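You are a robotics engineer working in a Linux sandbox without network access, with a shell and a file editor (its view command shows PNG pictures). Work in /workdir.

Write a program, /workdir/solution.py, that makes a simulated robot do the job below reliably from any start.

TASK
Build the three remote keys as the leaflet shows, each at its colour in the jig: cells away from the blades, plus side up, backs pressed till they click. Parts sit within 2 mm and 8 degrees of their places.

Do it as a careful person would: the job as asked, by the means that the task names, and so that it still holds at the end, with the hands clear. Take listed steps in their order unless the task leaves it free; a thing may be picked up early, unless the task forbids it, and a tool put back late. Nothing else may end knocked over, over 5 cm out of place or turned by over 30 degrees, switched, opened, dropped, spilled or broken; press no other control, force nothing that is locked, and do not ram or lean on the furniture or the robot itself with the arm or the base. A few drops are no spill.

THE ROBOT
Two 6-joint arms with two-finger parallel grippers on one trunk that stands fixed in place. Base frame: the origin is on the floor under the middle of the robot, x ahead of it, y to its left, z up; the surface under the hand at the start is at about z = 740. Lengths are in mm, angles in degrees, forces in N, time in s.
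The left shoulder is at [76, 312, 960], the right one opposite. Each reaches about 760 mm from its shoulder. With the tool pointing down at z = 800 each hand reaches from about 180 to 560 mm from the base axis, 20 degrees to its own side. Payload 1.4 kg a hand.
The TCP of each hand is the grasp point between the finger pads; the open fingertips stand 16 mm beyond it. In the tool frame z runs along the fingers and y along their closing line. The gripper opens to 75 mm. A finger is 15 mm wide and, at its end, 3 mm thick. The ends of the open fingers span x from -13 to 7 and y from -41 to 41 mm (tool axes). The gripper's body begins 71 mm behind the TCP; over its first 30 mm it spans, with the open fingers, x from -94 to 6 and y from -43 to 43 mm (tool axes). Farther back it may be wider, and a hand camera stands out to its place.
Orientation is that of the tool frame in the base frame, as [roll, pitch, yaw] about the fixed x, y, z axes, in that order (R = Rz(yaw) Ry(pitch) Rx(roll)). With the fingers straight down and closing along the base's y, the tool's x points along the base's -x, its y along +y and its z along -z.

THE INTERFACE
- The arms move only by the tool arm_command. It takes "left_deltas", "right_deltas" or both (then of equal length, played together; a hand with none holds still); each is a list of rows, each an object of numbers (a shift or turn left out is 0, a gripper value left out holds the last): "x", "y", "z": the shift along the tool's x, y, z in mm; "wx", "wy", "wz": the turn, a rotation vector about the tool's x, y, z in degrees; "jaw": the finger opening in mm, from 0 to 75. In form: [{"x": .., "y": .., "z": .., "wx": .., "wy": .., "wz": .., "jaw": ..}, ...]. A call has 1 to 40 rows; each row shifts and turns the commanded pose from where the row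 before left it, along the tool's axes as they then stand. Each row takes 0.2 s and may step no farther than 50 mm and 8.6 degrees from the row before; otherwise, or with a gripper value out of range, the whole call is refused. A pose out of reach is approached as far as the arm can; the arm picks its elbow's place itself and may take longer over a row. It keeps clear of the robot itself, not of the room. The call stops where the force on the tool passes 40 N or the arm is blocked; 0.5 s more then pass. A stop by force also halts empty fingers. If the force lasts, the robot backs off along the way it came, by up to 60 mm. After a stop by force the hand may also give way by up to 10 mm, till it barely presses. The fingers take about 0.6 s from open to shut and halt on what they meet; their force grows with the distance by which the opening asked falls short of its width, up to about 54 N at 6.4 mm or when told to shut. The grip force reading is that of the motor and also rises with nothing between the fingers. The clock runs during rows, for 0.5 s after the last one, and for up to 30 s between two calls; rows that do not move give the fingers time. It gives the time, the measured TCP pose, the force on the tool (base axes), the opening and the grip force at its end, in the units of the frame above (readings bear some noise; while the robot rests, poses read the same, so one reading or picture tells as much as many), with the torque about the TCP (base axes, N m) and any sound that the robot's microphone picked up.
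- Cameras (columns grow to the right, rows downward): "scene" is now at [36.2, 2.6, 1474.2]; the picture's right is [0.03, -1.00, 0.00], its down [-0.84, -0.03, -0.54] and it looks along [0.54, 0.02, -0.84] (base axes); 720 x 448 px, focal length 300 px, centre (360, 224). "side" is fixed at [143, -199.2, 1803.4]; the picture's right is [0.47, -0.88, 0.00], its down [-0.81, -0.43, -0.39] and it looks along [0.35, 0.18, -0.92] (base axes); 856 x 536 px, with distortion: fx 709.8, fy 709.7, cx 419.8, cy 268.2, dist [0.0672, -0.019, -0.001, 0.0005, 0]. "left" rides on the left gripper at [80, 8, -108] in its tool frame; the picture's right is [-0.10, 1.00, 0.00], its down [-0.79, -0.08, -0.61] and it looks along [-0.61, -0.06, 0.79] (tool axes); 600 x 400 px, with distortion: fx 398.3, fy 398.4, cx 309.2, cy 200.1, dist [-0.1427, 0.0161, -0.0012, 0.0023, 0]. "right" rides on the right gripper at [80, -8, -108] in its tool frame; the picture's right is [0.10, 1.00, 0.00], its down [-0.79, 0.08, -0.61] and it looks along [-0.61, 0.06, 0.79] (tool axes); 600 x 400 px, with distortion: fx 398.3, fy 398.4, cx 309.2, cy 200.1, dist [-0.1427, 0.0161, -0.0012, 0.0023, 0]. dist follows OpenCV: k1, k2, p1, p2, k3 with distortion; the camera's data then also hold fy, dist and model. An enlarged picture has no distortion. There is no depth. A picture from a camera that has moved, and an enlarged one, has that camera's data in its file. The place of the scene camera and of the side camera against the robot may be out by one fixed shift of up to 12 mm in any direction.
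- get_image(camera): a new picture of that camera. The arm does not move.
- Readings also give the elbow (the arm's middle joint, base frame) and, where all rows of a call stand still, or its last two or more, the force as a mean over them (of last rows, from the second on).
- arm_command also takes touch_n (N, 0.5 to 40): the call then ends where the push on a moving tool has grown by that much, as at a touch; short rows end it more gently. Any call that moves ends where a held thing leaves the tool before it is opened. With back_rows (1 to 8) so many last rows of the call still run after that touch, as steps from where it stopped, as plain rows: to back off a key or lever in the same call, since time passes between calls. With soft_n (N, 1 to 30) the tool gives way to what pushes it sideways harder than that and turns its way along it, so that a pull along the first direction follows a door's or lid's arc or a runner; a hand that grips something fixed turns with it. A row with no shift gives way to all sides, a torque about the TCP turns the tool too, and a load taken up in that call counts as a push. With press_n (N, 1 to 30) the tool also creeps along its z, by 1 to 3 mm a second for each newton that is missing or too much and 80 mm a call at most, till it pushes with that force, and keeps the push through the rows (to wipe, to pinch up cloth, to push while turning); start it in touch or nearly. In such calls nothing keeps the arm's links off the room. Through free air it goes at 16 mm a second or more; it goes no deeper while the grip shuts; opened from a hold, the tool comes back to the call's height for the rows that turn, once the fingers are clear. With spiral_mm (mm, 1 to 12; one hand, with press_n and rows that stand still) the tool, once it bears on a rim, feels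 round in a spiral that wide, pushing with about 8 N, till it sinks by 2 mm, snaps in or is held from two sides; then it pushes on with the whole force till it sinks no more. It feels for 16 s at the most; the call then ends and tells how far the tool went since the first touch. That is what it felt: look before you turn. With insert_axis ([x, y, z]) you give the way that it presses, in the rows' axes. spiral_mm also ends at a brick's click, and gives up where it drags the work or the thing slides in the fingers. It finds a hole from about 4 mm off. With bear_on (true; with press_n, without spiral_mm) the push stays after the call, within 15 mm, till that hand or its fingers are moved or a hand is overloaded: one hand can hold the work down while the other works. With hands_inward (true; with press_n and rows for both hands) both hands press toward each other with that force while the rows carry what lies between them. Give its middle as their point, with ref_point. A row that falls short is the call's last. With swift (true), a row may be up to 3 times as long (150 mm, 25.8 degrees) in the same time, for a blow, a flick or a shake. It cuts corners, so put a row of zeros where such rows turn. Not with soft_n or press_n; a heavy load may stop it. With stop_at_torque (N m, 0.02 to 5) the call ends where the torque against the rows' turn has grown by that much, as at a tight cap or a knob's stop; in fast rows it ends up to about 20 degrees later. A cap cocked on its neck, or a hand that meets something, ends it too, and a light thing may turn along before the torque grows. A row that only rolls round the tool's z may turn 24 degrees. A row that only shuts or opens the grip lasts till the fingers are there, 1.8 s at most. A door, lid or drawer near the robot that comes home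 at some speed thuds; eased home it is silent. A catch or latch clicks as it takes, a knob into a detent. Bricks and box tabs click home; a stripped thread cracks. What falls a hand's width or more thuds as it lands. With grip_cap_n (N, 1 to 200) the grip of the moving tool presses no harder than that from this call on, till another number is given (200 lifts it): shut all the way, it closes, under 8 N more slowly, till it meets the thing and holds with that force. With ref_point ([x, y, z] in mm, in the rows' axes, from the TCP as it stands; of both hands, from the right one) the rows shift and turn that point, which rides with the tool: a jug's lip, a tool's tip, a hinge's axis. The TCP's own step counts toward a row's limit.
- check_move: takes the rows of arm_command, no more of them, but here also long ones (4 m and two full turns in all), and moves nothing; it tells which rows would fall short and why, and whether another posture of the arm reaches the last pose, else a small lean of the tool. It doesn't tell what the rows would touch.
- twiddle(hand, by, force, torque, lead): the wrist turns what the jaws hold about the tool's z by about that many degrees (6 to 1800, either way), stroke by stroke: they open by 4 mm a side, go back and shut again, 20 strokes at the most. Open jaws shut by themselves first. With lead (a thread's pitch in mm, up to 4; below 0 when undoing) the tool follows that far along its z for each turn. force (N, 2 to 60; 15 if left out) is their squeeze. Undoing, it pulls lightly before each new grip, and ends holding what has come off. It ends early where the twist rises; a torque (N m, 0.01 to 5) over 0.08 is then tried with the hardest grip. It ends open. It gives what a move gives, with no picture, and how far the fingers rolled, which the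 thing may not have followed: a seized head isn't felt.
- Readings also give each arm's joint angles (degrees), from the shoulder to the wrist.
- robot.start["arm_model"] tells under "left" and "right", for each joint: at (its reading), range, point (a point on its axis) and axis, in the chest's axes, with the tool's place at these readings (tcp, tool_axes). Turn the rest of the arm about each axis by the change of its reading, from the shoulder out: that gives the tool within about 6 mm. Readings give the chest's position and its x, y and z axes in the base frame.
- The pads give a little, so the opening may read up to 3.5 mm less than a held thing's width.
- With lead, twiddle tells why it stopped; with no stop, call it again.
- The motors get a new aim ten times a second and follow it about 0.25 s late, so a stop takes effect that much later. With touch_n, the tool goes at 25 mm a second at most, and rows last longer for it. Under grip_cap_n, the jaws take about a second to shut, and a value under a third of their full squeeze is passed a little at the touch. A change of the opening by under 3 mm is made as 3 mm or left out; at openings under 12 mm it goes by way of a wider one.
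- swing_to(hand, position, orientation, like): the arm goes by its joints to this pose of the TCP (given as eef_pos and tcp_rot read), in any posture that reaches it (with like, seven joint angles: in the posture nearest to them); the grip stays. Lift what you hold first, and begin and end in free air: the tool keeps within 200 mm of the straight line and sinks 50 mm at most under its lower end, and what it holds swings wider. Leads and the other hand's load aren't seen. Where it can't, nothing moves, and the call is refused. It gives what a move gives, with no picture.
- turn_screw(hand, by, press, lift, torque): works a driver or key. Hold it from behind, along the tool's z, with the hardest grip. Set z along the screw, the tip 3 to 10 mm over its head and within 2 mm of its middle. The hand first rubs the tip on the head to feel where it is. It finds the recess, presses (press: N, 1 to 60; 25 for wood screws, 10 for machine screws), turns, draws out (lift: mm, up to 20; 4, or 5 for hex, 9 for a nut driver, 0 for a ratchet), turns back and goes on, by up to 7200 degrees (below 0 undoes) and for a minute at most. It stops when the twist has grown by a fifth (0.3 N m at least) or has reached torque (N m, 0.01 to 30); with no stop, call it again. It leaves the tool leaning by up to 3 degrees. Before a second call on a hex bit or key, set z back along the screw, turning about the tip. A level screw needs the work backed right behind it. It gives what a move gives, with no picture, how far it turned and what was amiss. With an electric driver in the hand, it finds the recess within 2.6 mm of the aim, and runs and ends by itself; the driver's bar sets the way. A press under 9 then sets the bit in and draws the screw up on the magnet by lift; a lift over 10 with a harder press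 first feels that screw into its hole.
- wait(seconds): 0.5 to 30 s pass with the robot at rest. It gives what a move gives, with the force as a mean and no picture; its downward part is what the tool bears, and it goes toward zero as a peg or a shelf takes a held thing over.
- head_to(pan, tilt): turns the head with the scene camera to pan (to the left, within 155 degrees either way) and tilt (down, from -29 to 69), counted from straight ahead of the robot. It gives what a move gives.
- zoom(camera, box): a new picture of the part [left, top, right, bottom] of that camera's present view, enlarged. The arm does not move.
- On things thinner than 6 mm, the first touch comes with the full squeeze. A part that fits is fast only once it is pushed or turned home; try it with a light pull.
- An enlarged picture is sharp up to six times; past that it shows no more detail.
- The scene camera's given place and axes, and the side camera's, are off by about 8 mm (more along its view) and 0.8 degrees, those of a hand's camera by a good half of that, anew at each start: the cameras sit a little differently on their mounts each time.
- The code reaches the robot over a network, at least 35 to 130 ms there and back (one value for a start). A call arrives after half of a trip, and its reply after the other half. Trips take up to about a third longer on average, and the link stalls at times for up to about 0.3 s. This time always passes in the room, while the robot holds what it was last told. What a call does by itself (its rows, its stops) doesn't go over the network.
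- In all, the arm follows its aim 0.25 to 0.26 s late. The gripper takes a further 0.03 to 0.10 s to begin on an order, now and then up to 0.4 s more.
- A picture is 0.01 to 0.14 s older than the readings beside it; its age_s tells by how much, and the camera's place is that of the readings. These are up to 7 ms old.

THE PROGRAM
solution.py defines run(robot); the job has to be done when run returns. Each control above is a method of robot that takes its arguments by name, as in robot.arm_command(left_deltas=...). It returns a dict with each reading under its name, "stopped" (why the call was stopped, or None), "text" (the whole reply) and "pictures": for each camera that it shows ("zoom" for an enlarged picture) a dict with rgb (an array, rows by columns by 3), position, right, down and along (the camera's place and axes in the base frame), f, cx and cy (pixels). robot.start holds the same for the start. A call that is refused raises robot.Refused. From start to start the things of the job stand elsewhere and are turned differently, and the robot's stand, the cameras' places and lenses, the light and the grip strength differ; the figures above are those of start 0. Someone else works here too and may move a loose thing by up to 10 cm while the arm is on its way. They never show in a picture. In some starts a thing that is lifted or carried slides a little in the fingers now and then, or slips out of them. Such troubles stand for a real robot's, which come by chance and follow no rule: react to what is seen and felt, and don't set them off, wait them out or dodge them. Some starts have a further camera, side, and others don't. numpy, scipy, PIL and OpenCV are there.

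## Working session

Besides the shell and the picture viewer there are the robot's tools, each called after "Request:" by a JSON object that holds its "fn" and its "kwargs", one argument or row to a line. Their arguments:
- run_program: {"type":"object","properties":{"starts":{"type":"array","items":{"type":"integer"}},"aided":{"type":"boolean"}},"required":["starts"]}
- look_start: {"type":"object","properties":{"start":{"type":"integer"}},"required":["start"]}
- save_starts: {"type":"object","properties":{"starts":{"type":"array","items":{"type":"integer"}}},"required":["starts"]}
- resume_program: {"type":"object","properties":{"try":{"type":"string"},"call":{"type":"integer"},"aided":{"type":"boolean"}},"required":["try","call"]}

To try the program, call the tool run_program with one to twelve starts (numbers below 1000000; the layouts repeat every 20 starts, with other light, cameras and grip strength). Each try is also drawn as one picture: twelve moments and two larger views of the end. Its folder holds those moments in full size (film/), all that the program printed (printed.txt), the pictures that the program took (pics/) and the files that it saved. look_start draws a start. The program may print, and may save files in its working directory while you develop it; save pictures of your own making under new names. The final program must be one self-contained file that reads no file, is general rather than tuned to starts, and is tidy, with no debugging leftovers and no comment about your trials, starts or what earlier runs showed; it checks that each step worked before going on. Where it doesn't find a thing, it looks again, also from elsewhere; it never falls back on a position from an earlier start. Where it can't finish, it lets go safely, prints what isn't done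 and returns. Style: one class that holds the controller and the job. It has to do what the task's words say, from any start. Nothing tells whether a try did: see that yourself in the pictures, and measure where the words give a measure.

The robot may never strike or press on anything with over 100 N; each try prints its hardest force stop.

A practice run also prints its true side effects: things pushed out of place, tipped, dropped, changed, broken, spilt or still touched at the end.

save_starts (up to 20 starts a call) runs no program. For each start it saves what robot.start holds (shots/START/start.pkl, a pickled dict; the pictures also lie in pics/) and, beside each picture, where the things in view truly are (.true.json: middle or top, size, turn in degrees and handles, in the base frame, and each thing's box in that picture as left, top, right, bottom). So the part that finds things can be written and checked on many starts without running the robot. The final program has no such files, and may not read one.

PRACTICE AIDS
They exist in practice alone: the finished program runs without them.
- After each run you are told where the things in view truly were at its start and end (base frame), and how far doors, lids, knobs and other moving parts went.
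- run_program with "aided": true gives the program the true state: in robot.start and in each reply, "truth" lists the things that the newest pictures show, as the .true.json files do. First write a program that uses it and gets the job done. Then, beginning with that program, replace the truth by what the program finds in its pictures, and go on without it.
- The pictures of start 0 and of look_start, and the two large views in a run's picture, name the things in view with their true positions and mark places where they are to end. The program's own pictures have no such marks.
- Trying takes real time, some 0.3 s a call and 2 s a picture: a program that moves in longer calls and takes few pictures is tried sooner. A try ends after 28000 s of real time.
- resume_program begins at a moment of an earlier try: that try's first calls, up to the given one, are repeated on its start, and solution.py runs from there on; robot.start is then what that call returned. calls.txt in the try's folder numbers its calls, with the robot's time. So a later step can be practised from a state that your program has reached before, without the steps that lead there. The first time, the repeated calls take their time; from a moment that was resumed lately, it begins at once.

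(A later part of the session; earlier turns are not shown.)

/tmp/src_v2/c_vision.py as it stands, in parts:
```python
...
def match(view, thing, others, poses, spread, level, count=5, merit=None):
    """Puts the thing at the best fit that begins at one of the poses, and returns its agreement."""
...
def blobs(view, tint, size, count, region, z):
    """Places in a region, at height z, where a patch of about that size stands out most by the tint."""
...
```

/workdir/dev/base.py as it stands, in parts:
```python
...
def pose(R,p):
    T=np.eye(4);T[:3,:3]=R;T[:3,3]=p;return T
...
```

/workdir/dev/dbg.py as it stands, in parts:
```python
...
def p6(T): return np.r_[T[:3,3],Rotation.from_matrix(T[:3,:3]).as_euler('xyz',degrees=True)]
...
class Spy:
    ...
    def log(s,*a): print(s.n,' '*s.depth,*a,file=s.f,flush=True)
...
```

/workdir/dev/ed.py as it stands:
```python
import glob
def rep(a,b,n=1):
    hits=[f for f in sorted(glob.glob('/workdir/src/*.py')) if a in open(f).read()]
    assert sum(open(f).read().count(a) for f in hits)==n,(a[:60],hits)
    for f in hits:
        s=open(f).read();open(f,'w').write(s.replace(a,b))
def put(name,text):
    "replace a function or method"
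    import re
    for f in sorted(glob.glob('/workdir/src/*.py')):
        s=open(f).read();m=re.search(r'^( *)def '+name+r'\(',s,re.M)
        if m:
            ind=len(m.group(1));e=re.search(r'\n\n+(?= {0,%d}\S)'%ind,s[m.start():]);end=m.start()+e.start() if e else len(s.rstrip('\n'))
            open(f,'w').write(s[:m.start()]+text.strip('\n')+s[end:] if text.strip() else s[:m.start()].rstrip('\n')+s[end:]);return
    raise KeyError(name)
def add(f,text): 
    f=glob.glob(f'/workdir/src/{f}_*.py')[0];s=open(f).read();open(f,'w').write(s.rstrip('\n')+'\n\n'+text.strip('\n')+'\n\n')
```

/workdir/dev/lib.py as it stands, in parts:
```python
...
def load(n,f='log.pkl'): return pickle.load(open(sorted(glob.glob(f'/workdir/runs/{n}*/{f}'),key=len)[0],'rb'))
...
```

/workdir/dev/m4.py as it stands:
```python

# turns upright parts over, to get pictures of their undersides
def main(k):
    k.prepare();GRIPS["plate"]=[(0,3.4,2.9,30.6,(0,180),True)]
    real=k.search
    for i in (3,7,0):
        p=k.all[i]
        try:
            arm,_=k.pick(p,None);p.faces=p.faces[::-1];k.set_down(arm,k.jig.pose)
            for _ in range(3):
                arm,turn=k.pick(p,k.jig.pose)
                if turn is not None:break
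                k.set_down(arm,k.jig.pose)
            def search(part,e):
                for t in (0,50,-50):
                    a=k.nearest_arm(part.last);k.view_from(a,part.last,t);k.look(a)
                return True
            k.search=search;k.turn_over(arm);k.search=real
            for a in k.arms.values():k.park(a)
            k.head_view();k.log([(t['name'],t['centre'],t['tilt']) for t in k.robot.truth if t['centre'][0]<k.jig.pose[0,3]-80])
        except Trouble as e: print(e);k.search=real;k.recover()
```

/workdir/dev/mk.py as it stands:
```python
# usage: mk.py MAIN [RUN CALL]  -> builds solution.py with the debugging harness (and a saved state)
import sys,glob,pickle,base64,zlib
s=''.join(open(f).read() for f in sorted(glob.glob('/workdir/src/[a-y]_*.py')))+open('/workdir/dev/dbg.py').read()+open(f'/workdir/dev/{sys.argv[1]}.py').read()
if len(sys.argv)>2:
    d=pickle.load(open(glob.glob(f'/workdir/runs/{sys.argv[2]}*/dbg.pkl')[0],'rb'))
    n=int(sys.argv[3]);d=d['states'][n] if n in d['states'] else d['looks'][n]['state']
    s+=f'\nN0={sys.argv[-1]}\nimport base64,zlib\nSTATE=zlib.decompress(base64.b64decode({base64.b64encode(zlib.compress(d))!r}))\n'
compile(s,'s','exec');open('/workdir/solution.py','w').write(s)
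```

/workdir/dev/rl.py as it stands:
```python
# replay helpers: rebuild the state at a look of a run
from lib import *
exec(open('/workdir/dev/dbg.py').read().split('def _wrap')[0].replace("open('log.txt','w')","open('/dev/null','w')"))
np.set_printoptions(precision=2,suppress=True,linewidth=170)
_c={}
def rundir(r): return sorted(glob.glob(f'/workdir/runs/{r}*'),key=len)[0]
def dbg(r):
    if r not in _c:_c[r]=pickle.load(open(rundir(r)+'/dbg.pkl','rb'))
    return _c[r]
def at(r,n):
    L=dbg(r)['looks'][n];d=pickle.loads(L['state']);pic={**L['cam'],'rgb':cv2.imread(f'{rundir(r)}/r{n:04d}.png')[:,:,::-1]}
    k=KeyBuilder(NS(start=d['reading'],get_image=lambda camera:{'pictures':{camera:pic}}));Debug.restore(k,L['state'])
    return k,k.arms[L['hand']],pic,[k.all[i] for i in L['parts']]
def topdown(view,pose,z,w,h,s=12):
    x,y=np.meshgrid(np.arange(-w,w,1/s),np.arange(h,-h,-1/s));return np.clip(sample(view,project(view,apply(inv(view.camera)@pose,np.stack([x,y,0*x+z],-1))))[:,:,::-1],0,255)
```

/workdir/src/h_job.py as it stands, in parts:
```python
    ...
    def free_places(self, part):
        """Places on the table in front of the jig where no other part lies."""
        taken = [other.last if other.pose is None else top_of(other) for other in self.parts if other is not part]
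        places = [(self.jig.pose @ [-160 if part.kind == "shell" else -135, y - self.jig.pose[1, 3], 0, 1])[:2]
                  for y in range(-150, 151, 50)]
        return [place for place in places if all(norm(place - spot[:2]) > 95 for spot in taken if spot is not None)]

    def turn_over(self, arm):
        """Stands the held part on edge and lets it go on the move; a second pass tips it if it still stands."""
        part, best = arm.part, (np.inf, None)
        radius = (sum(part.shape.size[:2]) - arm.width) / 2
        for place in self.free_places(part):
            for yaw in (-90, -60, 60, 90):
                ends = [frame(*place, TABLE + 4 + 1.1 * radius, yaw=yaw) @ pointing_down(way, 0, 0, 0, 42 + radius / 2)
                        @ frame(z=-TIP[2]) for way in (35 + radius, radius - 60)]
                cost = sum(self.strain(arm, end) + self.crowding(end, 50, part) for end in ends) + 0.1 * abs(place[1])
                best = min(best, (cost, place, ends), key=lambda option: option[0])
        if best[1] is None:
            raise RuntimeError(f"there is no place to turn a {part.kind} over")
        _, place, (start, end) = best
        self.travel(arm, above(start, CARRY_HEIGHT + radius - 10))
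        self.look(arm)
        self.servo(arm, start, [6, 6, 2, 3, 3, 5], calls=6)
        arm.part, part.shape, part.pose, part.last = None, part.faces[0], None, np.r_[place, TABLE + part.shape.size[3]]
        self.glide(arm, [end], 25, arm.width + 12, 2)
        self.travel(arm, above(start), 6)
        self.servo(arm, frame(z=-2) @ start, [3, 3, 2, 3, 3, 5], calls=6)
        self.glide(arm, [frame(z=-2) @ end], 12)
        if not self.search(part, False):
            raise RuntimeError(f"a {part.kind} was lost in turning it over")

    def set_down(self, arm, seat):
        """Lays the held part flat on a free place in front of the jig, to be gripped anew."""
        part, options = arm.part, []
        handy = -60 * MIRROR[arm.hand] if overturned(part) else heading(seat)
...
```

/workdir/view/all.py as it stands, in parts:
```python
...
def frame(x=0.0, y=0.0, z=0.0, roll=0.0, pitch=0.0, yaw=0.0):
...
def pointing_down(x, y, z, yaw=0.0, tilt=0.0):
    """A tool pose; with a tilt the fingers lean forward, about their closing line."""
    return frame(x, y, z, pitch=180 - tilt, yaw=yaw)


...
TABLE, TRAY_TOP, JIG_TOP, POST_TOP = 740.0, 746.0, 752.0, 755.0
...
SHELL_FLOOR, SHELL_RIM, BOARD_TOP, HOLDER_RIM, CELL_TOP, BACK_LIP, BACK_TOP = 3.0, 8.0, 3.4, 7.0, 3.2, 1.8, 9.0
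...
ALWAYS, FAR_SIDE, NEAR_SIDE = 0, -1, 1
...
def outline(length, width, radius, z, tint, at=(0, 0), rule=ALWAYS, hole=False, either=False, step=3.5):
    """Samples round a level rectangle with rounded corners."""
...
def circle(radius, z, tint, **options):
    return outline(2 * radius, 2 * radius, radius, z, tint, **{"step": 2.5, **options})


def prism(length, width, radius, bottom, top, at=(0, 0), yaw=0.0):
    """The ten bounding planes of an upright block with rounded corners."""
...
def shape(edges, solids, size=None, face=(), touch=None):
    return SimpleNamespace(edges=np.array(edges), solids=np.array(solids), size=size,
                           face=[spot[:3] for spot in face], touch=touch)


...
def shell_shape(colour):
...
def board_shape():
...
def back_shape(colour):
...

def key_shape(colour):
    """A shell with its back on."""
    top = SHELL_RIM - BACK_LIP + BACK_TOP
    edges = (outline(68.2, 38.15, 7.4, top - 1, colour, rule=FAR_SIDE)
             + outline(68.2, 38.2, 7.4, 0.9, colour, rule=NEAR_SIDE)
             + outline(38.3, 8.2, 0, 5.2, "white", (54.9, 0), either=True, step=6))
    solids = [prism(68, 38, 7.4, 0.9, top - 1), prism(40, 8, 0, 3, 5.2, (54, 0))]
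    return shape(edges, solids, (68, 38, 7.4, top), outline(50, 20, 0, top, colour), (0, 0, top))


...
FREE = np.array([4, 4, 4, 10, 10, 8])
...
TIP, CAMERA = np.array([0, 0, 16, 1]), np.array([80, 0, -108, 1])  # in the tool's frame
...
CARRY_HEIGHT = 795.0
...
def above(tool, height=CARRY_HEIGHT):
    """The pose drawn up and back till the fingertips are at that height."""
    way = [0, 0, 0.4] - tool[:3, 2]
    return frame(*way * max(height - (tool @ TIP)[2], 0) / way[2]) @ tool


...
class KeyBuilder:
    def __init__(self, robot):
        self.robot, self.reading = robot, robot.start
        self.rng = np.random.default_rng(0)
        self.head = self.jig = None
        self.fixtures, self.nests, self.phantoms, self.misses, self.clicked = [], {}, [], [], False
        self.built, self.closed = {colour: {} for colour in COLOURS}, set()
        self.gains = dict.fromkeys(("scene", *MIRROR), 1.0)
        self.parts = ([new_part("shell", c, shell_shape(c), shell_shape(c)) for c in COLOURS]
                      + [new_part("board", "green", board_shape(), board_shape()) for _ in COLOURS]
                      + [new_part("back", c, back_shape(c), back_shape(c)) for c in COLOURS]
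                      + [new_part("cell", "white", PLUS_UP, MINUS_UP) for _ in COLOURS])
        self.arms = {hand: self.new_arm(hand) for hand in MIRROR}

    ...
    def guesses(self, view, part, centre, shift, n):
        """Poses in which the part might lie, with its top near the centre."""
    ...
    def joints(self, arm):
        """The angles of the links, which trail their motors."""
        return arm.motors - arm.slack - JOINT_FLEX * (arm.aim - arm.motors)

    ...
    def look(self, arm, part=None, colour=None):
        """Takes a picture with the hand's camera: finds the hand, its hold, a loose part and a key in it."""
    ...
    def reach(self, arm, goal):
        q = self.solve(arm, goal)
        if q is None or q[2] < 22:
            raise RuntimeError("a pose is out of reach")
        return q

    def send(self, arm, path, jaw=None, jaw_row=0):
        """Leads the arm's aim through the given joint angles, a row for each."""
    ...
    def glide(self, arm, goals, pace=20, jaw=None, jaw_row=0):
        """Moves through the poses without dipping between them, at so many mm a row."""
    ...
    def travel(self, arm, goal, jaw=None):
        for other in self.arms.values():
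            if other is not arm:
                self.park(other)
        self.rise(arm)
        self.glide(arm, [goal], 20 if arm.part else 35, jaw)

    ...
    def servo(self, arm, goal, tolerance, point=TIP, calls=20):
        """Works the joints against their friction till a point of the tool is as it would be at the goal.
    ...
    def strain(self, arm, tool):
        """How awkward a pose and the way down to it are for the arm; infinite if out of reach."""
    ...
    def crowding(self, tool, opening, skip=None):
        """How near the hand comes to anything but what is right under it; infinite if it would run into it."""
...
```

View /workdir/view/a.png

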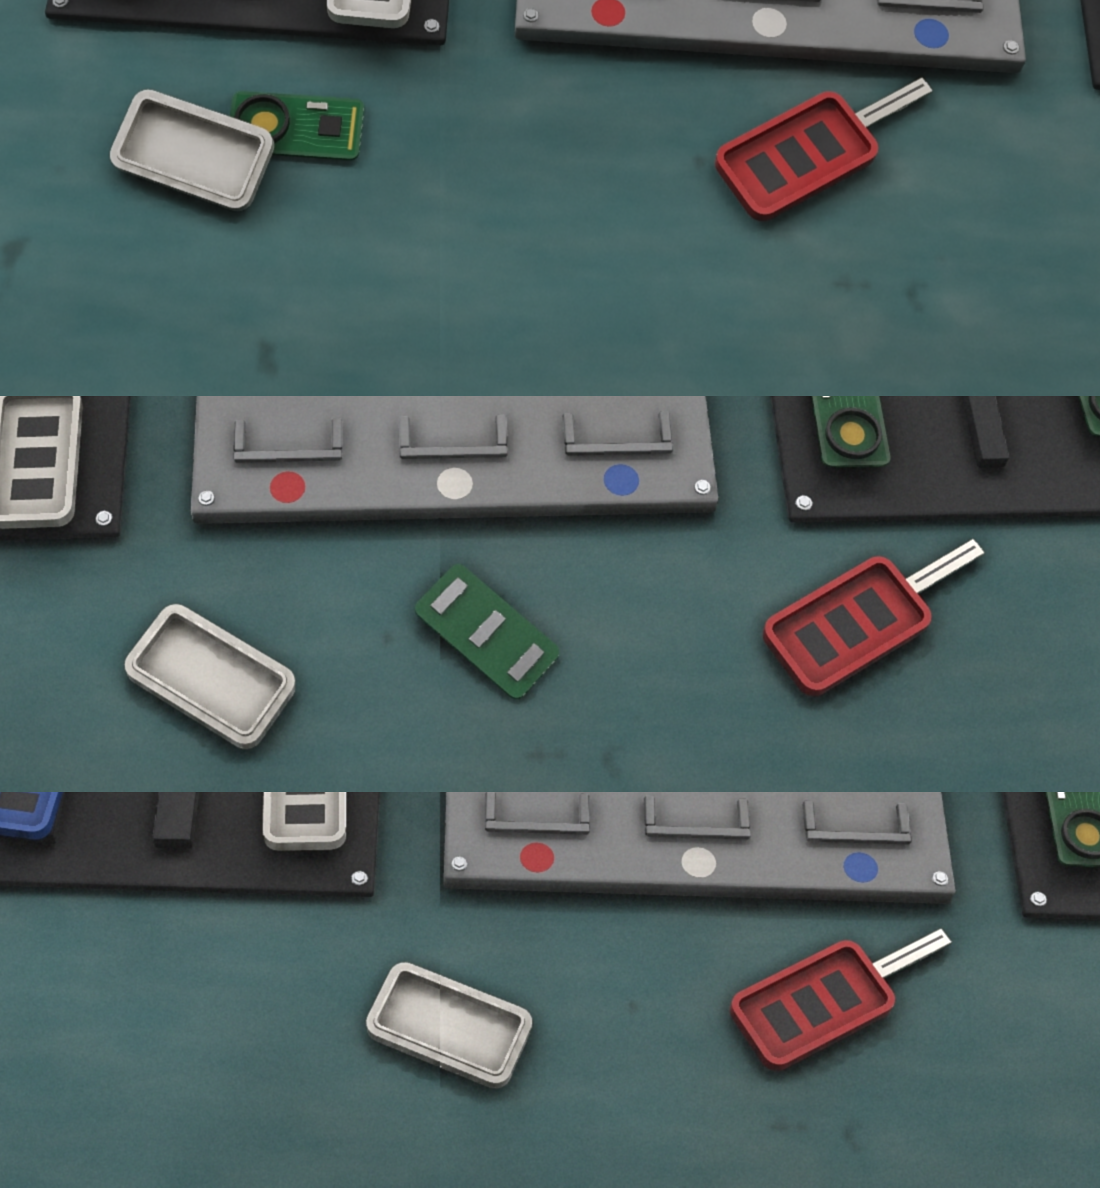

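```bash
cd /workdir && dev/lg 051_start152 140 160; dev/lg 051_start150 78 100; dev/lg 051_start152 17 32; python3 - <<'E'
import cv2,numpy as np
ims=[cv2.imread(f) for f in ('runs/051_start152/o0146.jpg','runs/051_start152/o0148.jpg','runs/051_start150/o0087.jpg','runs/051_start150/o0089.jpg')]
cv2.imwrite('view/a.png',cv2.resize(np.vstack([np.hstack(ims[:2]),np.hstack(ims[2:])]),None,fx=.7,fy=.7))
E
```

```text
140 look l cam 0.92/178/1 jump 1.2 0.2 shell 0.90 [337.3 -95.7 740.0 0 0 45.1]F-
142 servo 2 left [-0.4 0.6 -0.2 0.2 0.4 -0.2] F [-2.3 2.3 1.6]
143 look l cam 0.84/158/1 jump 0.6 0.1 shell 0.83 [337.3 -95.7 740.0 0 0 45.1]F-
143 servo 0 left [-1.0 0.8 -0.5 0.2 0.5 -0.3] F [-2.3 2.3 1.6]
144 jaw 34.5 37.2 22.7
146 look l cam 0.98/99/1 jump 0.7 0.3 held 0.71 [3.6 -0.1 -19.8 -0.6 -29.1 0.3] at [346.6 -85.6 788.0 -0.1 0.4 44.8]
146 TURN_OVER left
148 look l cam 0.62/324/2 jump 4.0 0.8 held 0.20 [3.6 -0.2 -19.8 -0.4 -29.2 0.2] at [359.2 -130.4 824.6 4.3 -88.3 -64.3]
150 servo 2 left [-0.6 1.0 -1.5 0.3 0.2 -0.1] F [-0.4 -1.0 -0.3]
155 servo 2 left [0.9 -0.1 -0.8 -0.1 0 -0.1] F [0.0 -0.4 -2.8]
160 look r cam 0.94/117/1 jump 0.2 0.1
83 servo 12 left [-0.1 0.4 1.5 -0.1 -0.3 0.4] F [-3.1 -0.7 2.2]
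84 look r cam 0.84/187/1 jump 0.5 0.1 board 0.80 [389.0 -90.9 740.0 0 0 -60.0]F-
85 jaw 25.1 29.2 35.2
87 look r cam 0.95/169/1 jump 0.6 0.3 held 0.79 [4.6 0 -18.6 -0.4 29.2 179.7] at [383.3 -78.7 789.8 -0.4 -0.4 -60.0]
87 TURN_OVER right
89 look r cam 0.75/581/1 jump 1.7 0.7 held 0.52 [4.6 0 -18.6 -0.4 29.2 179.8] at [416.6 41.4 823.6 23.3 87.0 -96.7]
92 servo 3 left [2.2 0.7 1.5 0.6 -0.6 -0.1] F [0.1 0.9 -2.1]
96 servo 1 left [1.1 -1.1 -1.5 -0.3 -0.2 -0.2] F [-0.7 -1.1 1.1]
17 PICK board3 
17 plan 90 right turn None tool [457.8 -367.9 775.1 0 0 -8.7] w 24.8 0.4s
20 look r cam 0.89/547/1 jump 2.0 0.2 board 0.91 [472.6 -370.0 755.0 0 0 -8.5]F
22 look r cam 0.86/502/1 jump 1.1 0.1 board 0.85 [472.6 -369.9 755.0 0 0 -8.6]F
23 servo 1 left [-0.2 0.2 -0.1 0.1 0.2 0.1] F [0.9 -0.5 1.6]
24 look r cam 0.86/483/1 jump 0.2 0.1 board 0.83 [472.6 -370.0 755.0 0 0 -8.6]F
25 servo 1 left [0.5 -0.1 0 0.1 0 -0.1] F [-1.0 0.9 1.5]
26 look r cam 0.85/458/1 jump 0.5 0.1 board 0.78 [472.6 -370.0 755.0 0 0 -8.6]F
26 servo 0 left [0.8 0.4 0.2 0.2 0 -0.0] F [-1.0 0.9 1.5]
27 jaw 19.3 26.6 56.8
28 jaw 32.8 32.5 0.1
28 TROUBLE pick the fingers have missed a board
28 RECOVER
28 SURVEY
```

View /workdir/view/a.png

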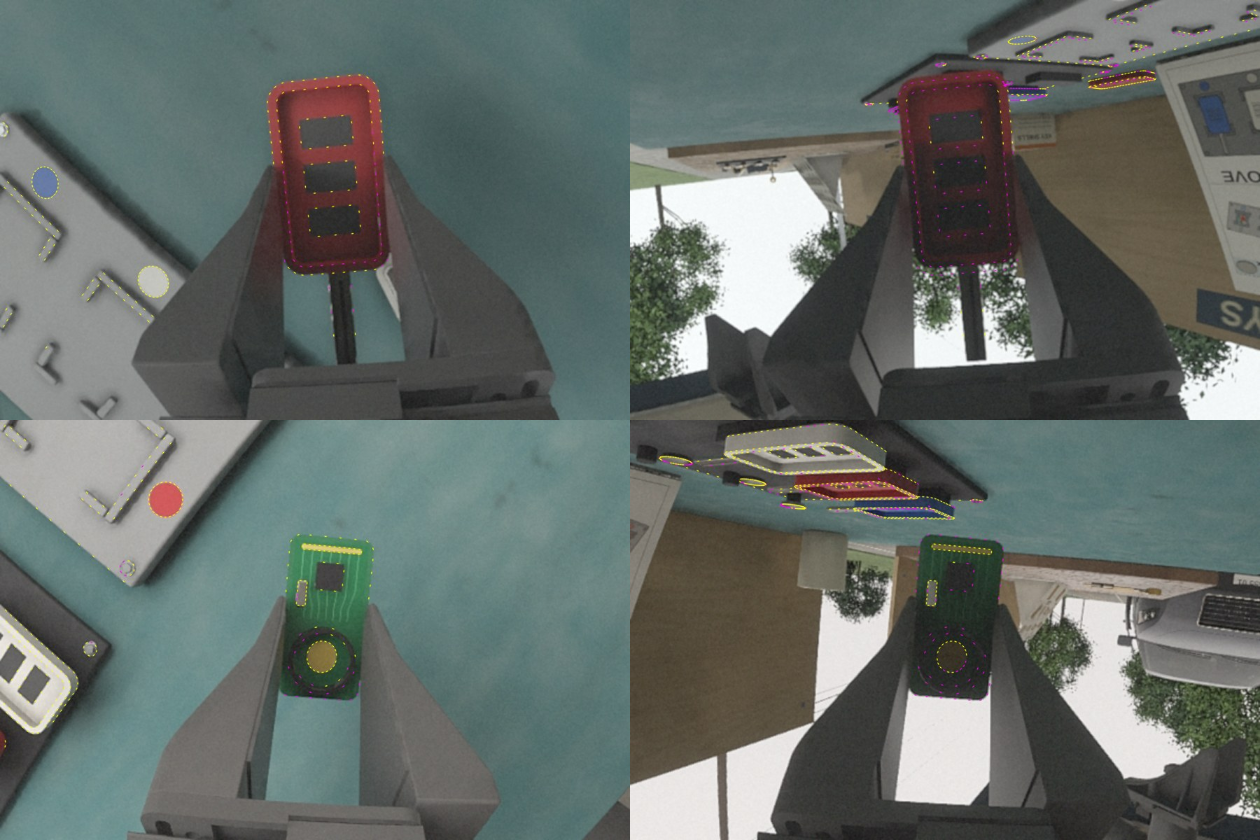

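```bash
cd /workdir/dev && cat > e1.py <<'E'
from ed import *
put('turn_over','''
    def turn_over(self, arm):
        """Stands the held part on edge and lets it go on the move; a second pass tips a cell that still stands."""
        part, best = arm.part, (np.inf, None)
        radius = (sum(part.shape.size[:2]) - arm.width) / 2
        ways, pace = ((45, -50), 25) if part.kind == "cell" else ((85, -45), 44)
        for place in self.free_places(part):
            for yaw in (-90, -60, 60, 90):
                ends = [frame(*place, TABLE + 4 + 1.1 * radius, yaw=yaw) @ pointing_down(way, 0, 0, 0, 42 + radius / 2)
                        @ frame(z=-TIP[2]) for way in ways]
                cost = sum(self.strain(arm, end) + self.crowding(end, 30, part) for end in ends) + 0.1 * abs(place[1])
                best = min(best, (cost, place, ends), key=lambda option: option[0])
        if best[1] is None:
            raise RuntimeError(f"there is no place to turn a {part.kind} over")
        _, place, (start, end) = best
        self.travel(arm, above(start, CARRY_HEIGHT + radius - 10))
        self.look(arm)
        self.servo(arm, start, [6, 6, 2, 3, 3, 5], calls=6)
        arm.part, part.shape, part.pose, part.last = None, part.faces[0], None, np.r_[place, TABLE + part.shape.size[3]]
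        self.glide(arm, [end], pace, arm.width + 12, 2)
        if part.kind == "cell":
            self.travel(arm, above(start), 6)
            self.servo(arm, frame(z=-2) @ start, [3, 3, 2, 3, 3, 5], calls=6)
            self.glide(arm, [frame(z=-2) @ end], 12)
        if not self.search(part, False):
            raise RuntimeError(f"a {part.kind} was lost in turning it over")
''')
s=open('m4.py').read()
s=s.replace('(3,7,0)','[(3,1),(6,2),(8,0),(4,1)][int(k.robot.start["left_eef_pos"][0]*10)%4]')
open('m4.py','w').write(s)
E
python3 e1.py; cd ..; python3 dev/mk.py m4
```

```text
(no output)
```

Request:
{"fn": "run_program", "kwargs": {
  "starts": [153,154,155,156,157],
  "aided": true
}}

```text
start 153: the program ran to its end; ended at 209 s after 162 calls; force stops 0; side effects: none; picture: runs/052_start153/film.png
truly, at the start (base frame, mm): key shell middle [484.0, 160.0, 759.0], turned -85.0 degrees; circuit board middle [475.0, -264.0, 759.0], turned -89.0 degrees; coin cell middle [570.0, 204.0, 748.0], turned -81.0 degrees; key shell middle [486.0, 98.0, 759.0], turned -89.0 degrees; circuit board middle [476.0, -328.0, 759.0], turned -89.0 degrees; coin cell middle [581.0, 163.0, 757.0], turned -89.0 degrees; key shell middle [477.0, 228.0, 759.0], turned -87.0 degrees; circuit board middle [476.0, -392.0, 759.0], turned -89.0 degrees; coin cell middle [574.0, 116.0, 748.0], turned -87.0 degrees; key back middle [655.0, -307.0, 744.0], turned 139.0 degrees; key back middle [580.0, -182.0, 754.0], turned 86.0 degrees; key back middle [566.0, -327.0, 754.0], turned -89.0 degrees
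truly, at the end (base frame, mm): key shell middle [484.0, 160.0, 759.0], turned -85.0 degrees; circuit board middle [475.0, -264.0, 759.0], turned -89.0 degrees; coin cell middle [570.0, 204.0, 748.0], turned -81.0 degrees; key shell middle [387.0, -172.0, 744.0], turned -151.0 degrees; circuit board middle [360.0, 42.0, 743.0], turned 158.0 degrees; coin cell middle [581.0, 163.0, 757.0], turned -89.0 degrees; key shell middle [477.0, 228.0, 759.0], turned -87.0 degrees; circuit board middle [476.0, -392.0, 759.0], turned -89.0 degrees; coin cell middle [574.0, 116.0, 748.0], turned -87.0 degrees; key back middle [655.0, -307.0, 744.0], turned 139.0 degrees; key back middle [580.0, -182.0, 754.0], turned 86.0 degrees; key back middle [566.0, -327.0, 754.0], turned -89.0 degrees

start 154: the program ran to its end; ended at 207 s after 152 calls; force stops 0; side effects: none; picture: runs/052_start154/film.png
truly, at the start (base frame, mm): key shell middle [497.0, 218.0, 759.0], turned -94.0 degrees; circuit board middle [466.0, -199.0, 759.0], turned -91.0 degrees; coin cell middle [574.0, 275.0, 748.0], turned -104.0 degrees; key shell middle [496.0, 157.0, 759.0], turned -87.0 degrees; circuit board middle [465.0, -267.0, 759.0], turned -86.0 degrees; coin cell middle [585.0, 220.0, 757.0], turned -87.0 degrees; key shell middle [490.0, 287.0, 759.0], turned -92.0 degrees; circuit board middle [463.0, -327.0, 759.0], turned -91.0 degrees; coin cell middle [584.0, 178.0, 748.0], turned -87.0 degrees; key back middle [714.0, -273.0, 744.0], turned -21.0 degrees; key back middle [617.0, -20.0, 744.0], turned 82.0 degrees; key back middle [554.0, -266.0, 754.0], turned -91.0 degrees
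truly, at the end (base frame, mm):

start 155: the program ran to its end; ended at 186 s after 137 calls; force stops 0; side effects: none; picture: runs/052_start155/film.png
truly, at the start (base frame, mm): key shell middle [453.0, 273.0, 759.0], turned -88.0 degrees; circuit board middle [447.0, -151.0, 759.0], turned -89.0 degrees; coin cell middle [554.0, 324.0, 748.0], turned -87.0 degrees; key shell middle [470.0, 206.0, 759.0], turned -95.0 degrees; circuit board middle [448.0, -215.0, 759.0], turned -89.0 degrees; coin cell middle [536.0, 264.0, 748.0], turned -96.0 degrees; key shell middle [470.0, 337.0, 759.0], turned -83.0 degrees; circuit board middle [449.0, -279.0, 759.0], turned -89.0 degrees; coin cell middle [553.0, 213.0, 757.0], turned -89.0 degrees; key back middle [493.0, -366.0, 744.0], turned -97.0 degrees; key back middle [537.0, -150.0, 754.0], turned -89.0 degrees; key back middle [538.0, -214.0, 754.0], turned -89.0 degrees
truly, at the end (base frame, mm): key shell middle [453.0, 273.0, 759.0], turned -88.0 degrees; circuit board middle [447.0, -151.0, 759.0], turned -89.0 degrees; coin cell middle [554.0, 324.0, 748.0], turned -87.0 degrees; key shell middle [470.0, 206.0, 759.0], turned -95.0 degrees; circuit board middle [448.0, -215.0, 759.0], turned -89.0 degrees; coin cell middle [536.0, 264.0, 748.0], turned -96.0 degrees; key shell middle [312.0, -81.0, 744.0], turned 179.0 degrees; circuit board middle [449.0, -279.0, 759.0], turned -89.0 degrees; coin cell middle [553.0, 213.0, 757.0], turned -89.0 degrees; key back middle [340.0, 15.0, 744.0], turned 149.0 degrees; key back middle [537.0, -150.0, 754.0], turned -89.0 degrees; key back middle [538.0, -214.0, 754.0], turned -89.0 degrees

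start 156: the program ran to its end; ended at 203 s after 153 calls; force stops 0; side effects: none; picture: runs/052_start156/film.png
truly, at the start (base frame, mm): key shell middle [478.0, 223.0, 759.0], turned -99.0 degrees; circuit board middle [459.0, -204.0, 759.0], turned -91.0 degrees; coin cell middle [561.0, 285.0, 752.0], turned -88.0 degrees; key shell middle [478.0, 158.0, 759.0], turned -91.0 degrees; circuit board middle [459.0, -268.0, 759.0], turned -91.0 degrees; coin cell middle [564.0, 234.0, 748.0], turned -86.0 degrees; key shell middle [479.0, 286.0, 759.0], turned -91.0 degrees; circuit board middle [458.0, -332.0, 759.0], turned -91.0 degrees; coin cell middle [559.0, 170.0, 748.0], turned -95.0 degrees; key back middle [676.0, -300.0, 744.0], turned -114.0 degrees; key back middle [628.0, -32.0, 744.0], turned 164.0 degrees; key back middle [549.0, -269.0, 754.0], turned -91.0 degrees
truly, at the end (base frame, mm): key shell middle [313.0, -91.0, 744.0], turned -147.0 degrees; circuit board middle [459.0, -204.0, 759.0], turned -91.0 degrees; coin cell middle [561.0, 285.0, 752.0], turned -88.0 degrees; key shell middle [478.0, 158.0, 759.0], turned -91.0 degrees; circuit board middle [459.0, -268.0, 759.0], turned -91.0 degrees; coin cell middle [564.0, 234.0, 748.0], turned -86.0 degrees; key shell middle [479.0, 286.0, 759.0], turned -91.0 degrees; circuit board middle [458.0, -332.0, 759.0], turned -91.0 degrees; coin cell middle [559.0, 170.0, 748.0], turned -95.0 degrees; key back middle [676.0, -300.0, 744.0], turned -114.0 degrees; key back middle [628.0, -32.0, 744.0], turned 164.0 degrees; key back middle [352.0, 5.0, 744.0], turned 150.0 degrees

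start 157: the program ran to its end; ended at 183 s after 135 calls; force stops 0; side effects: none; picture: runs/052_start157/film.png
truly, at the start (base frame, mm): key shell middle [500.0, 231.0, 759.0], turned -93.0 degrees; circuit board middle [493.0, -196.0, 759.0], turned -87.0 degrees; coin cell middle [580.0, 299.0, 757.0], turned -87.0 degrees; key shell middle [495.0, 168.0, 759.0], turned -89.0 degrees; circuit board middle [498.0, -258.0, 759.0], turned -86.0 degrees; coin cell middle [583.0, 235.0, 757.0], turned -87.0 degrees; key shell middle [488.0, 294.0, 759.0], turned -88.0 degrees; circuit board middle [500.0, -323.0, 759.0], turned -87.0 degrees; coin cell middle [586.0, 196.0, 748.0], turned -93.0 degrees; key back middle [591.0, -425.0, 744.0], turned -143.0 degrees; key back middle [583.0, -191.0, 754.0], turned -87.0 degrees; key back middle [586.0, -258.0, 754.0], turned -87.0 degrees
truly, at the end (base frame, mm): key shell middle [404.0, -190.0, 744.0], turned -148.0 degrees; circuit board middle [493.0, -196.0, 759.0], turned -87.0 degrees; coin cell middle [580.0, 299.0, 757.0], turned -87.0 degrees; key shell middle [495.0, 168.0, 759.0], turned -89.0 degrees; circuit board middle [498.0, -258.0, 759.0], turned -86.0 degrees; coin cell middle [583.0, 235.0, 757.0], turned -87.0 degrees; key shell middle [488.0, 294.0, 759.0], turned -88.0 degrees; circuit board middle [500.0, -323.0, 759.0], turned -87.0 degrees; coin cell middle [586.0, 196.0, 748.0], turned -93.0 degrees; key back middle [591.0, -425.0, 744.0], turned -143.0 degrees; key back middle [583.0, -191.0, 754.0], turned -87.0 degrees; key back middle [362.0, -15.0, 744.0], turned 147.0 degrees
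```

```bash
cd /workdir && grep -h "^[0-9]*  \[(\|TURN_OVER\|SOUND" runs/052_*/log.txt | cut -c1-230; python3 - <<'E'
import cv2,numpy as np,glob,pickle
ims=[]
for r in range(153,158):
    f=sorted(glob.glob(f'runs/052_start{r}/h*.png'));ims.append(cv2.imread(f[-1])[600:896,1100:2050])
    d=pickle.load(open(f'runs/052_start{r}/dbg.pkl','rb'));n0=[int(l.split()[0]) for l in open(f'runs/052_start{r}/log.txt') if 'TURN_OVER' in l][-1]
    print([(n,c['time'],c['left_eef_pos']) for n,c,a in d['calls'] if n0+2<n<n0+8])
ims.append(0*ims[0])
cv2.imwrite('view/a.png',np.hstack([np.vstack(ims[:3]),np.vstack(ims[3:])]))
E
```

```text
66  TURN_OVER right
89  [('circuit board', [360.0, 42.0, 743.0], 174)]
139  TURN_OVER left
162  [('key shell', [387.0, -172.0, 744.0], 0), ('circuit board', [360.0, 42.0, 743.0], 174)]
67  TURN_OVER right
130  TURN_OVER left
52  TURN_OVER right
74  [('key back', [340.0, 15.0, 744.0], 180)]
114  TURN_OVER left
137  [('key shell', [312.0, -81.0, 744.0], 180), ('key back', [340.0, 15.0, 744.0], 180)]
70  TURN_OVER right
93  [('key back', [352.0, 5.0, 744.0], 180)]
131  TURN_OVER left
153  [('key shell', [313.0, -91.0, 744.0], 180), ('key back', [352.0, 5.0, 744.0], 180)]
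58  TURN_OVER right
80  [('key back', [362.0, -15.0, 744.0], 180)]
113  TURN_OVER left
135  [('key shell', [404.0, -190.0, 744.0], 0), ('key back', [362.0, -15.0, 744.0], 180)]
[(142, 182.7, [364.8, -147.1, 788.7]), (143, 183.5, [368.6, -149.3, 792.3]), (144, 185.5, [308.3, -36.6, 794.2]), (145, 186.8, [309.8, -36.5, 810.7]), (146, 192.4, [260.6, 400.9, 961.5])]
[(133, 182.4, [363.2, -170.9, 796.8]), (134, 184.4, [302.0, -58.9, 799.1]), (135, 185.7, [303.4, -60.0, 812.1]), (136, 191.3, [251.5, 417.3, 962.7]), (137, 194.8, [251.5, 417.5, 962.6])]
[(117, 160.9, [295.1, -181.1, 804.0]), (118, 161.8, [297.7, -180.8, 805.7]), (119, 163.6, [302.7, -50.2, 804.5]), (120, 165.1, [304.5, -47.0, 820.6]), (121, 170.2, [249.9, 440.6, 963.6])]
[(134, 178.9, [353.2, -168.5, 795.3]), (135, 180.9, [290.8, -58.3, 800.3]), (136, 182.2, [291.3, -59.2, 812.9]), (137, 187.8, [221.8, 421.3, 963.5]), (138, 191.3, [221.8, 421.4, 963.5])]
[(116, 159.0, [383.0, -159.0, 790.8]), (117, 161.1, [322.3, -49.0, 795.4]), (118, 162.3, [322.2, -49.2, 805.9]), (119, 167.8, [247.5, 431.2, 961.8]), (120, 171.0, [247.7, 431.3, 961.8])]
```

View /workdir/view/a.png

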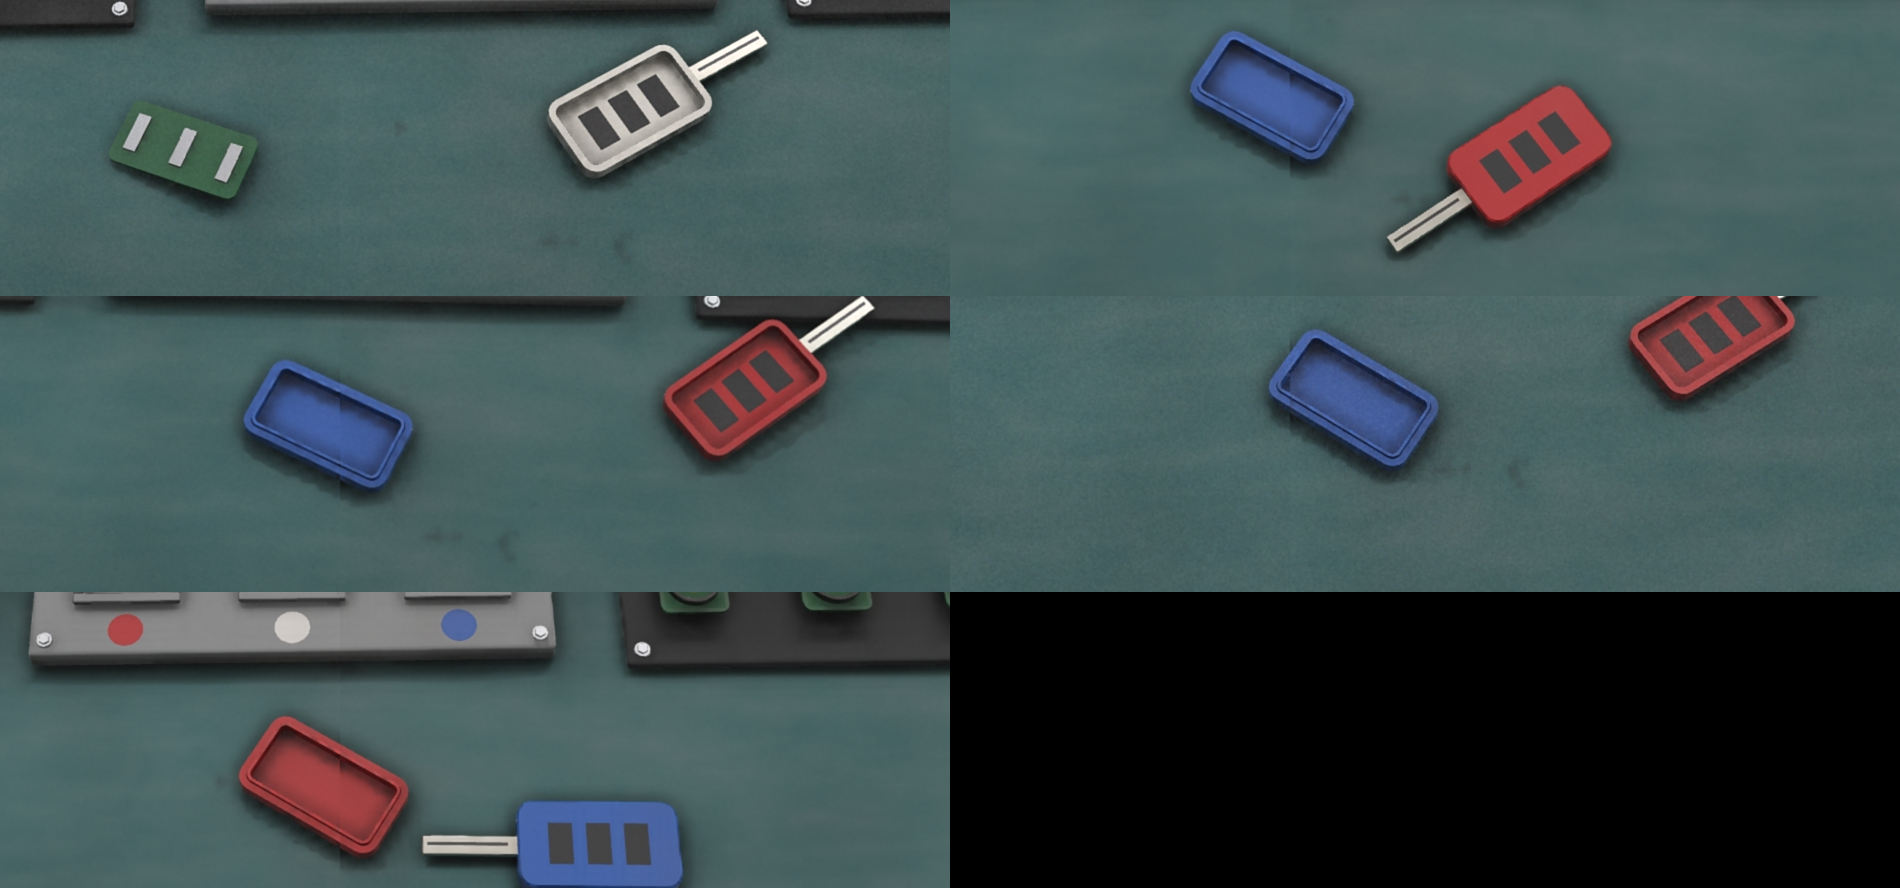

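```bash
cd /workdir/dev && cat > e1.py <<'E'
from ed import *
rep('''        ways, pace = ((45, -50), 25) if part.kind == "cell" else ((85, -45), 44)
''','')
rep('for way in ways]','for way in (35 + radius, -50)]')
rep('''        self.glide(arm, [end], pace, arm.width + 12, 2)
        if part.kind == "cell":
''','''        if part.kind == "cell":
            self.glide(arm, [end], 25, arm.width + 12, 2)
''')
rep('''            self.glide(arm, [frame(z=-2) @ end], 12)
''','''            self.glide(arm, [frame(z=-2) @ end], 12)
        else:
            self.send(arm, [arm.aim + self.reach(arm, end) - self.joints(arm)], arm.width + 12, 2)
''')
rep('''def key_shape(colour):''','''def shell_underside(colour):
    edges = (outline(68.2, 38.2, 7.4, SHELL_RIM - 0.9, colour, rule=FAR_SIDE)
             + outline(68.2, 38.2, 7.4, 0, colour, rule=NEAR_SIDE)
             + outline(38.3, 8.2, 0, 5.2, "white", (54.9, 0), either=True, step=5))
    for x in (-16, 0, 16):
        edges += outline(10.5, 18.5, 0, SHELL_RIM, colour, (x, 0), hole=True, step=2.5)
    solids = [prism(68, 38, 7.4, 0, SHELL_RIM - 0.9), prism(40, 8, 0, 3, 5.2, (54, 0))]
    return shape(edges, solids, (68, 38, 7.4, SHELL_RIM), outline(55, 28, 4, SHELL_RIM, colour), (8, 0, SHELL_RIM))


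def board_underside():
    edges = (outline(60.6, 30.6, 4.4, HOLDER_RIM - 2.2, "green", rule=FAR_SIDE)
             + outline(60.6, 30.6, 4.4, HOLDER_RIM - BOARD_TOP, "green", rule=NEAR_SIDE))
    for x in (-22, 0, 22):
        edges += outline(5.5, 17.5, 0, HOLDER_RIM, "white", (x, 0), FAR_SIDE, step=2)
        edges += outline(5.5, 17.5, 0, HOLDER_RIM - 2.2, "green", (x, 0), NEAR_SIDE, hole=True, step=2)
    face = outline(22, 24, 0, HOLDER_RIM - 2.2, "green")
    solids = [prism(60.6, 30.6, 4.4, HOLDER_RIM - BOARD_TOP, HOLDER_RIM - 2.2)]
    return shape(edges, solids, (60.6, 30.6, 4.4, HOLDER_RIM), face, (0, 0, HOLDER_RIM))


def back_underside(colour):
    edges = (outline(68.2, 38.15, 7.4, BACK_TOP - BACK_LIP, colour, rule=FAR_SIDE)
             + outline(68.2, 38.15, 7.4, 1, colour, rule=NEAR_SIDE)
             + outline(68.2, 38.15, 7.4, BACK_TOP - BACK_LIP, "white", rule=NEAR_SIDE)
             + outline(58, 28, 3, BACK_TOP, "white", hole=True, step=2))
    solids = [prism(68, 38, 7.4, 1, BACK_TOP - BACK_LIP)]
    return shape(edges, solids, (68, 38, 7.4, BACK_TOP), outline(64, 34, 6, 7.2, colour), (0, 0, 2))


def key_shape(colour):''')
rep('shell_shape(c), shell_shape(c))','shell_shape(c), shell_underside(c))')
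rep('board_shape(), board_shape())','board_shape(), board_underside())')
rep('back_shape(c), back_shape(c))','back_shape(c), back_underside(c))')
E
python3 e1.py; sed -n 36,58p ../src/c_vision.py; cat > q2.py <<'E'
from rl import *
tiles=[]
for r,i,name in (('052_start153',3,'circuit board'),('052_start155',6,'key back'),('052_start156',8,'key back'),('051_start152',7,'key back'),('052_start156',0,'key shell')):
    d=dbg(r);T=[t for t in d['heads'][max(d['heads'])]['truth'] if t['name']==name and t['tilt']>90][0]
    hs=sorted(d['heads']);h=hs[-1] if name=='key shell' else hs[-2]
    for n in [n for n in sorted(d['looks']) if n<h][-3:]:
        k,arm,pic,_=at(r,n);v=k.look(arm);p=k.all[i];p.shape=p.faces[1];p.pose=None
        ot=[o for o in v.others if o is not p]
        c=np.r_[T['centre'][:2],748];sp=blobs(v,p.tint,50,3,lambda P:norm(P-c,axis=-1)<60,748)
        s=match(v,p,ot,k.guesses(v,p,sp[0],4,6000),FREE,4,4)
        if p.kind=='shell': s=match(v,p,ot,p.pose@[frame(),frame(yaw=180)],FREE,2,2)
        print(r,n,name,'%.2f'%s,p6(p.pose),T['centre'])
        im=topdown(v,p.pose,p.shape.size[3],40,24,7).astype(np.uint8).copy()
        for x in range(-40,41,10):
            for y in range(-20,21,10): cv2.circle(im,(int((x+40)*7),int((24-y)*7)),1,(0,255,255),-1)
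        tiles.append(im)
cv2.imwrite('../view/a.png',np.vstack([np.hstack(tiles[i:i+3]) for i in range(0,15,3)]))
E
python3 q2.py
```

```text
    return pixels, np.stack([-along[..., 1], along[..., 0]], -1)


def sample(view, pixels):
    pixels = pixels.astype(np.float32)
    return cv2.remap(view.image, pixels[..., 0], pixels[..., 1], cv2.INTER_LINEAR, borderMode=cv2.BORDER_REPLICATE)


def facing(edges, eye):
    """Which samples their rule lets be seen from the eye (or eyes), given in the shape's frame."""
    ray = eye[..., None, :] - edges[:, :3]
    cosine = (ray[..., 0] * edges[:, 4] - ray[..., 1] * edges[:, 3]) / norm(ray, axis=-1)
    return (edges[:, 9] == ALWAYS) | (edges[:, 9] * (cosine - 0.05) > 0.05)


def openness(view, pose):
    """Cosine of the angle between a pose's z and the line to the camera."""
    ray = view.camera[:3, 3] - pose[..., :3, 3]
    return (ray * pose[..., :3, 2]).sum(-1) / norm(ray, axis=-1)


def hides(thing, eye, points, margin):
    """Which points the thing, grown by the margin, hides from the eye."""
052_start153 75 circuit board 0.77 [ 352.53   67.7   741.76   -1.3    -5.4  -111.33] [360.0, 42.0, 743.0]
052_start153 77 circuit board 0.66 [ 353.34   67.45  739.62    0.03   -5.35 -111.33] [360.0, 42.0, 743.0]
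052_start153 79 circuit board 0.74 [352.91  66.48 739.24   0.84   8.39  67.96] [360.0, 42.0, 743.0]
052_start155 60 key back 0.90 [333.17   5.9  741.55  -0.42   0.54  58.57] [340.0, 15.0, 744.0]
052_start155 62 key back 0.87 [ 333.51    6.61  740.3    -1.72    0.42 -121.49] [340.0, 15.0, 744.0]
052_start155 64 key back 0.87 [333.43   6.49 740.62  -0.62  -0.31  58.83] [340.0, 15.0, 744.0]
052_start156 79 key back 0.92 [ 381.45    8.01  740.87    0.53   -0.23 -120.41] [352.0, 5.0, 744.0]
052_start156 81 key back 0.85 [ 381.49    7.73  740.48    0.93    0.63 -120.04] [352.0, 5.0, 744.0]
052_start156 83 key back 0.85 [381.9    8.66 741.76  -0.85  -0.13  59.81] [352.0, 5.0, 744.0]
051_start152 94 key back 0.96 [365.49  -3.5  740.64  -0.23   0.5   66.28] [372.0, -6.0, 744.0]
051_start152 96 key back 0.97 [ 365.72   -3.77  740.46    0.85    0.57 -113.12] [372.0, -6.0, 744.0]
051_start152 98 key back 0.93 [365.9   -2.98 741.78  -0.43  -0.54  66.72] [372.0, -6.0, 744.0]
052_start156 139 key shell 0.95 [ 354.01 -105.18  739.67    0.57    0.29  123.6 ] [313.0, -91.0, 744.0]
052_start156 141 key shell 0.79 [ 353.93 -103.33  736.53   -1.74   -1.57  124.24] [313.0, -91.0, 744.0]
052_start156 143 key shell 0.70 [ 357.37 -105.87  734.55   -2.15    3.03  122.56] [313.0, -91.0, 744.0]
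```

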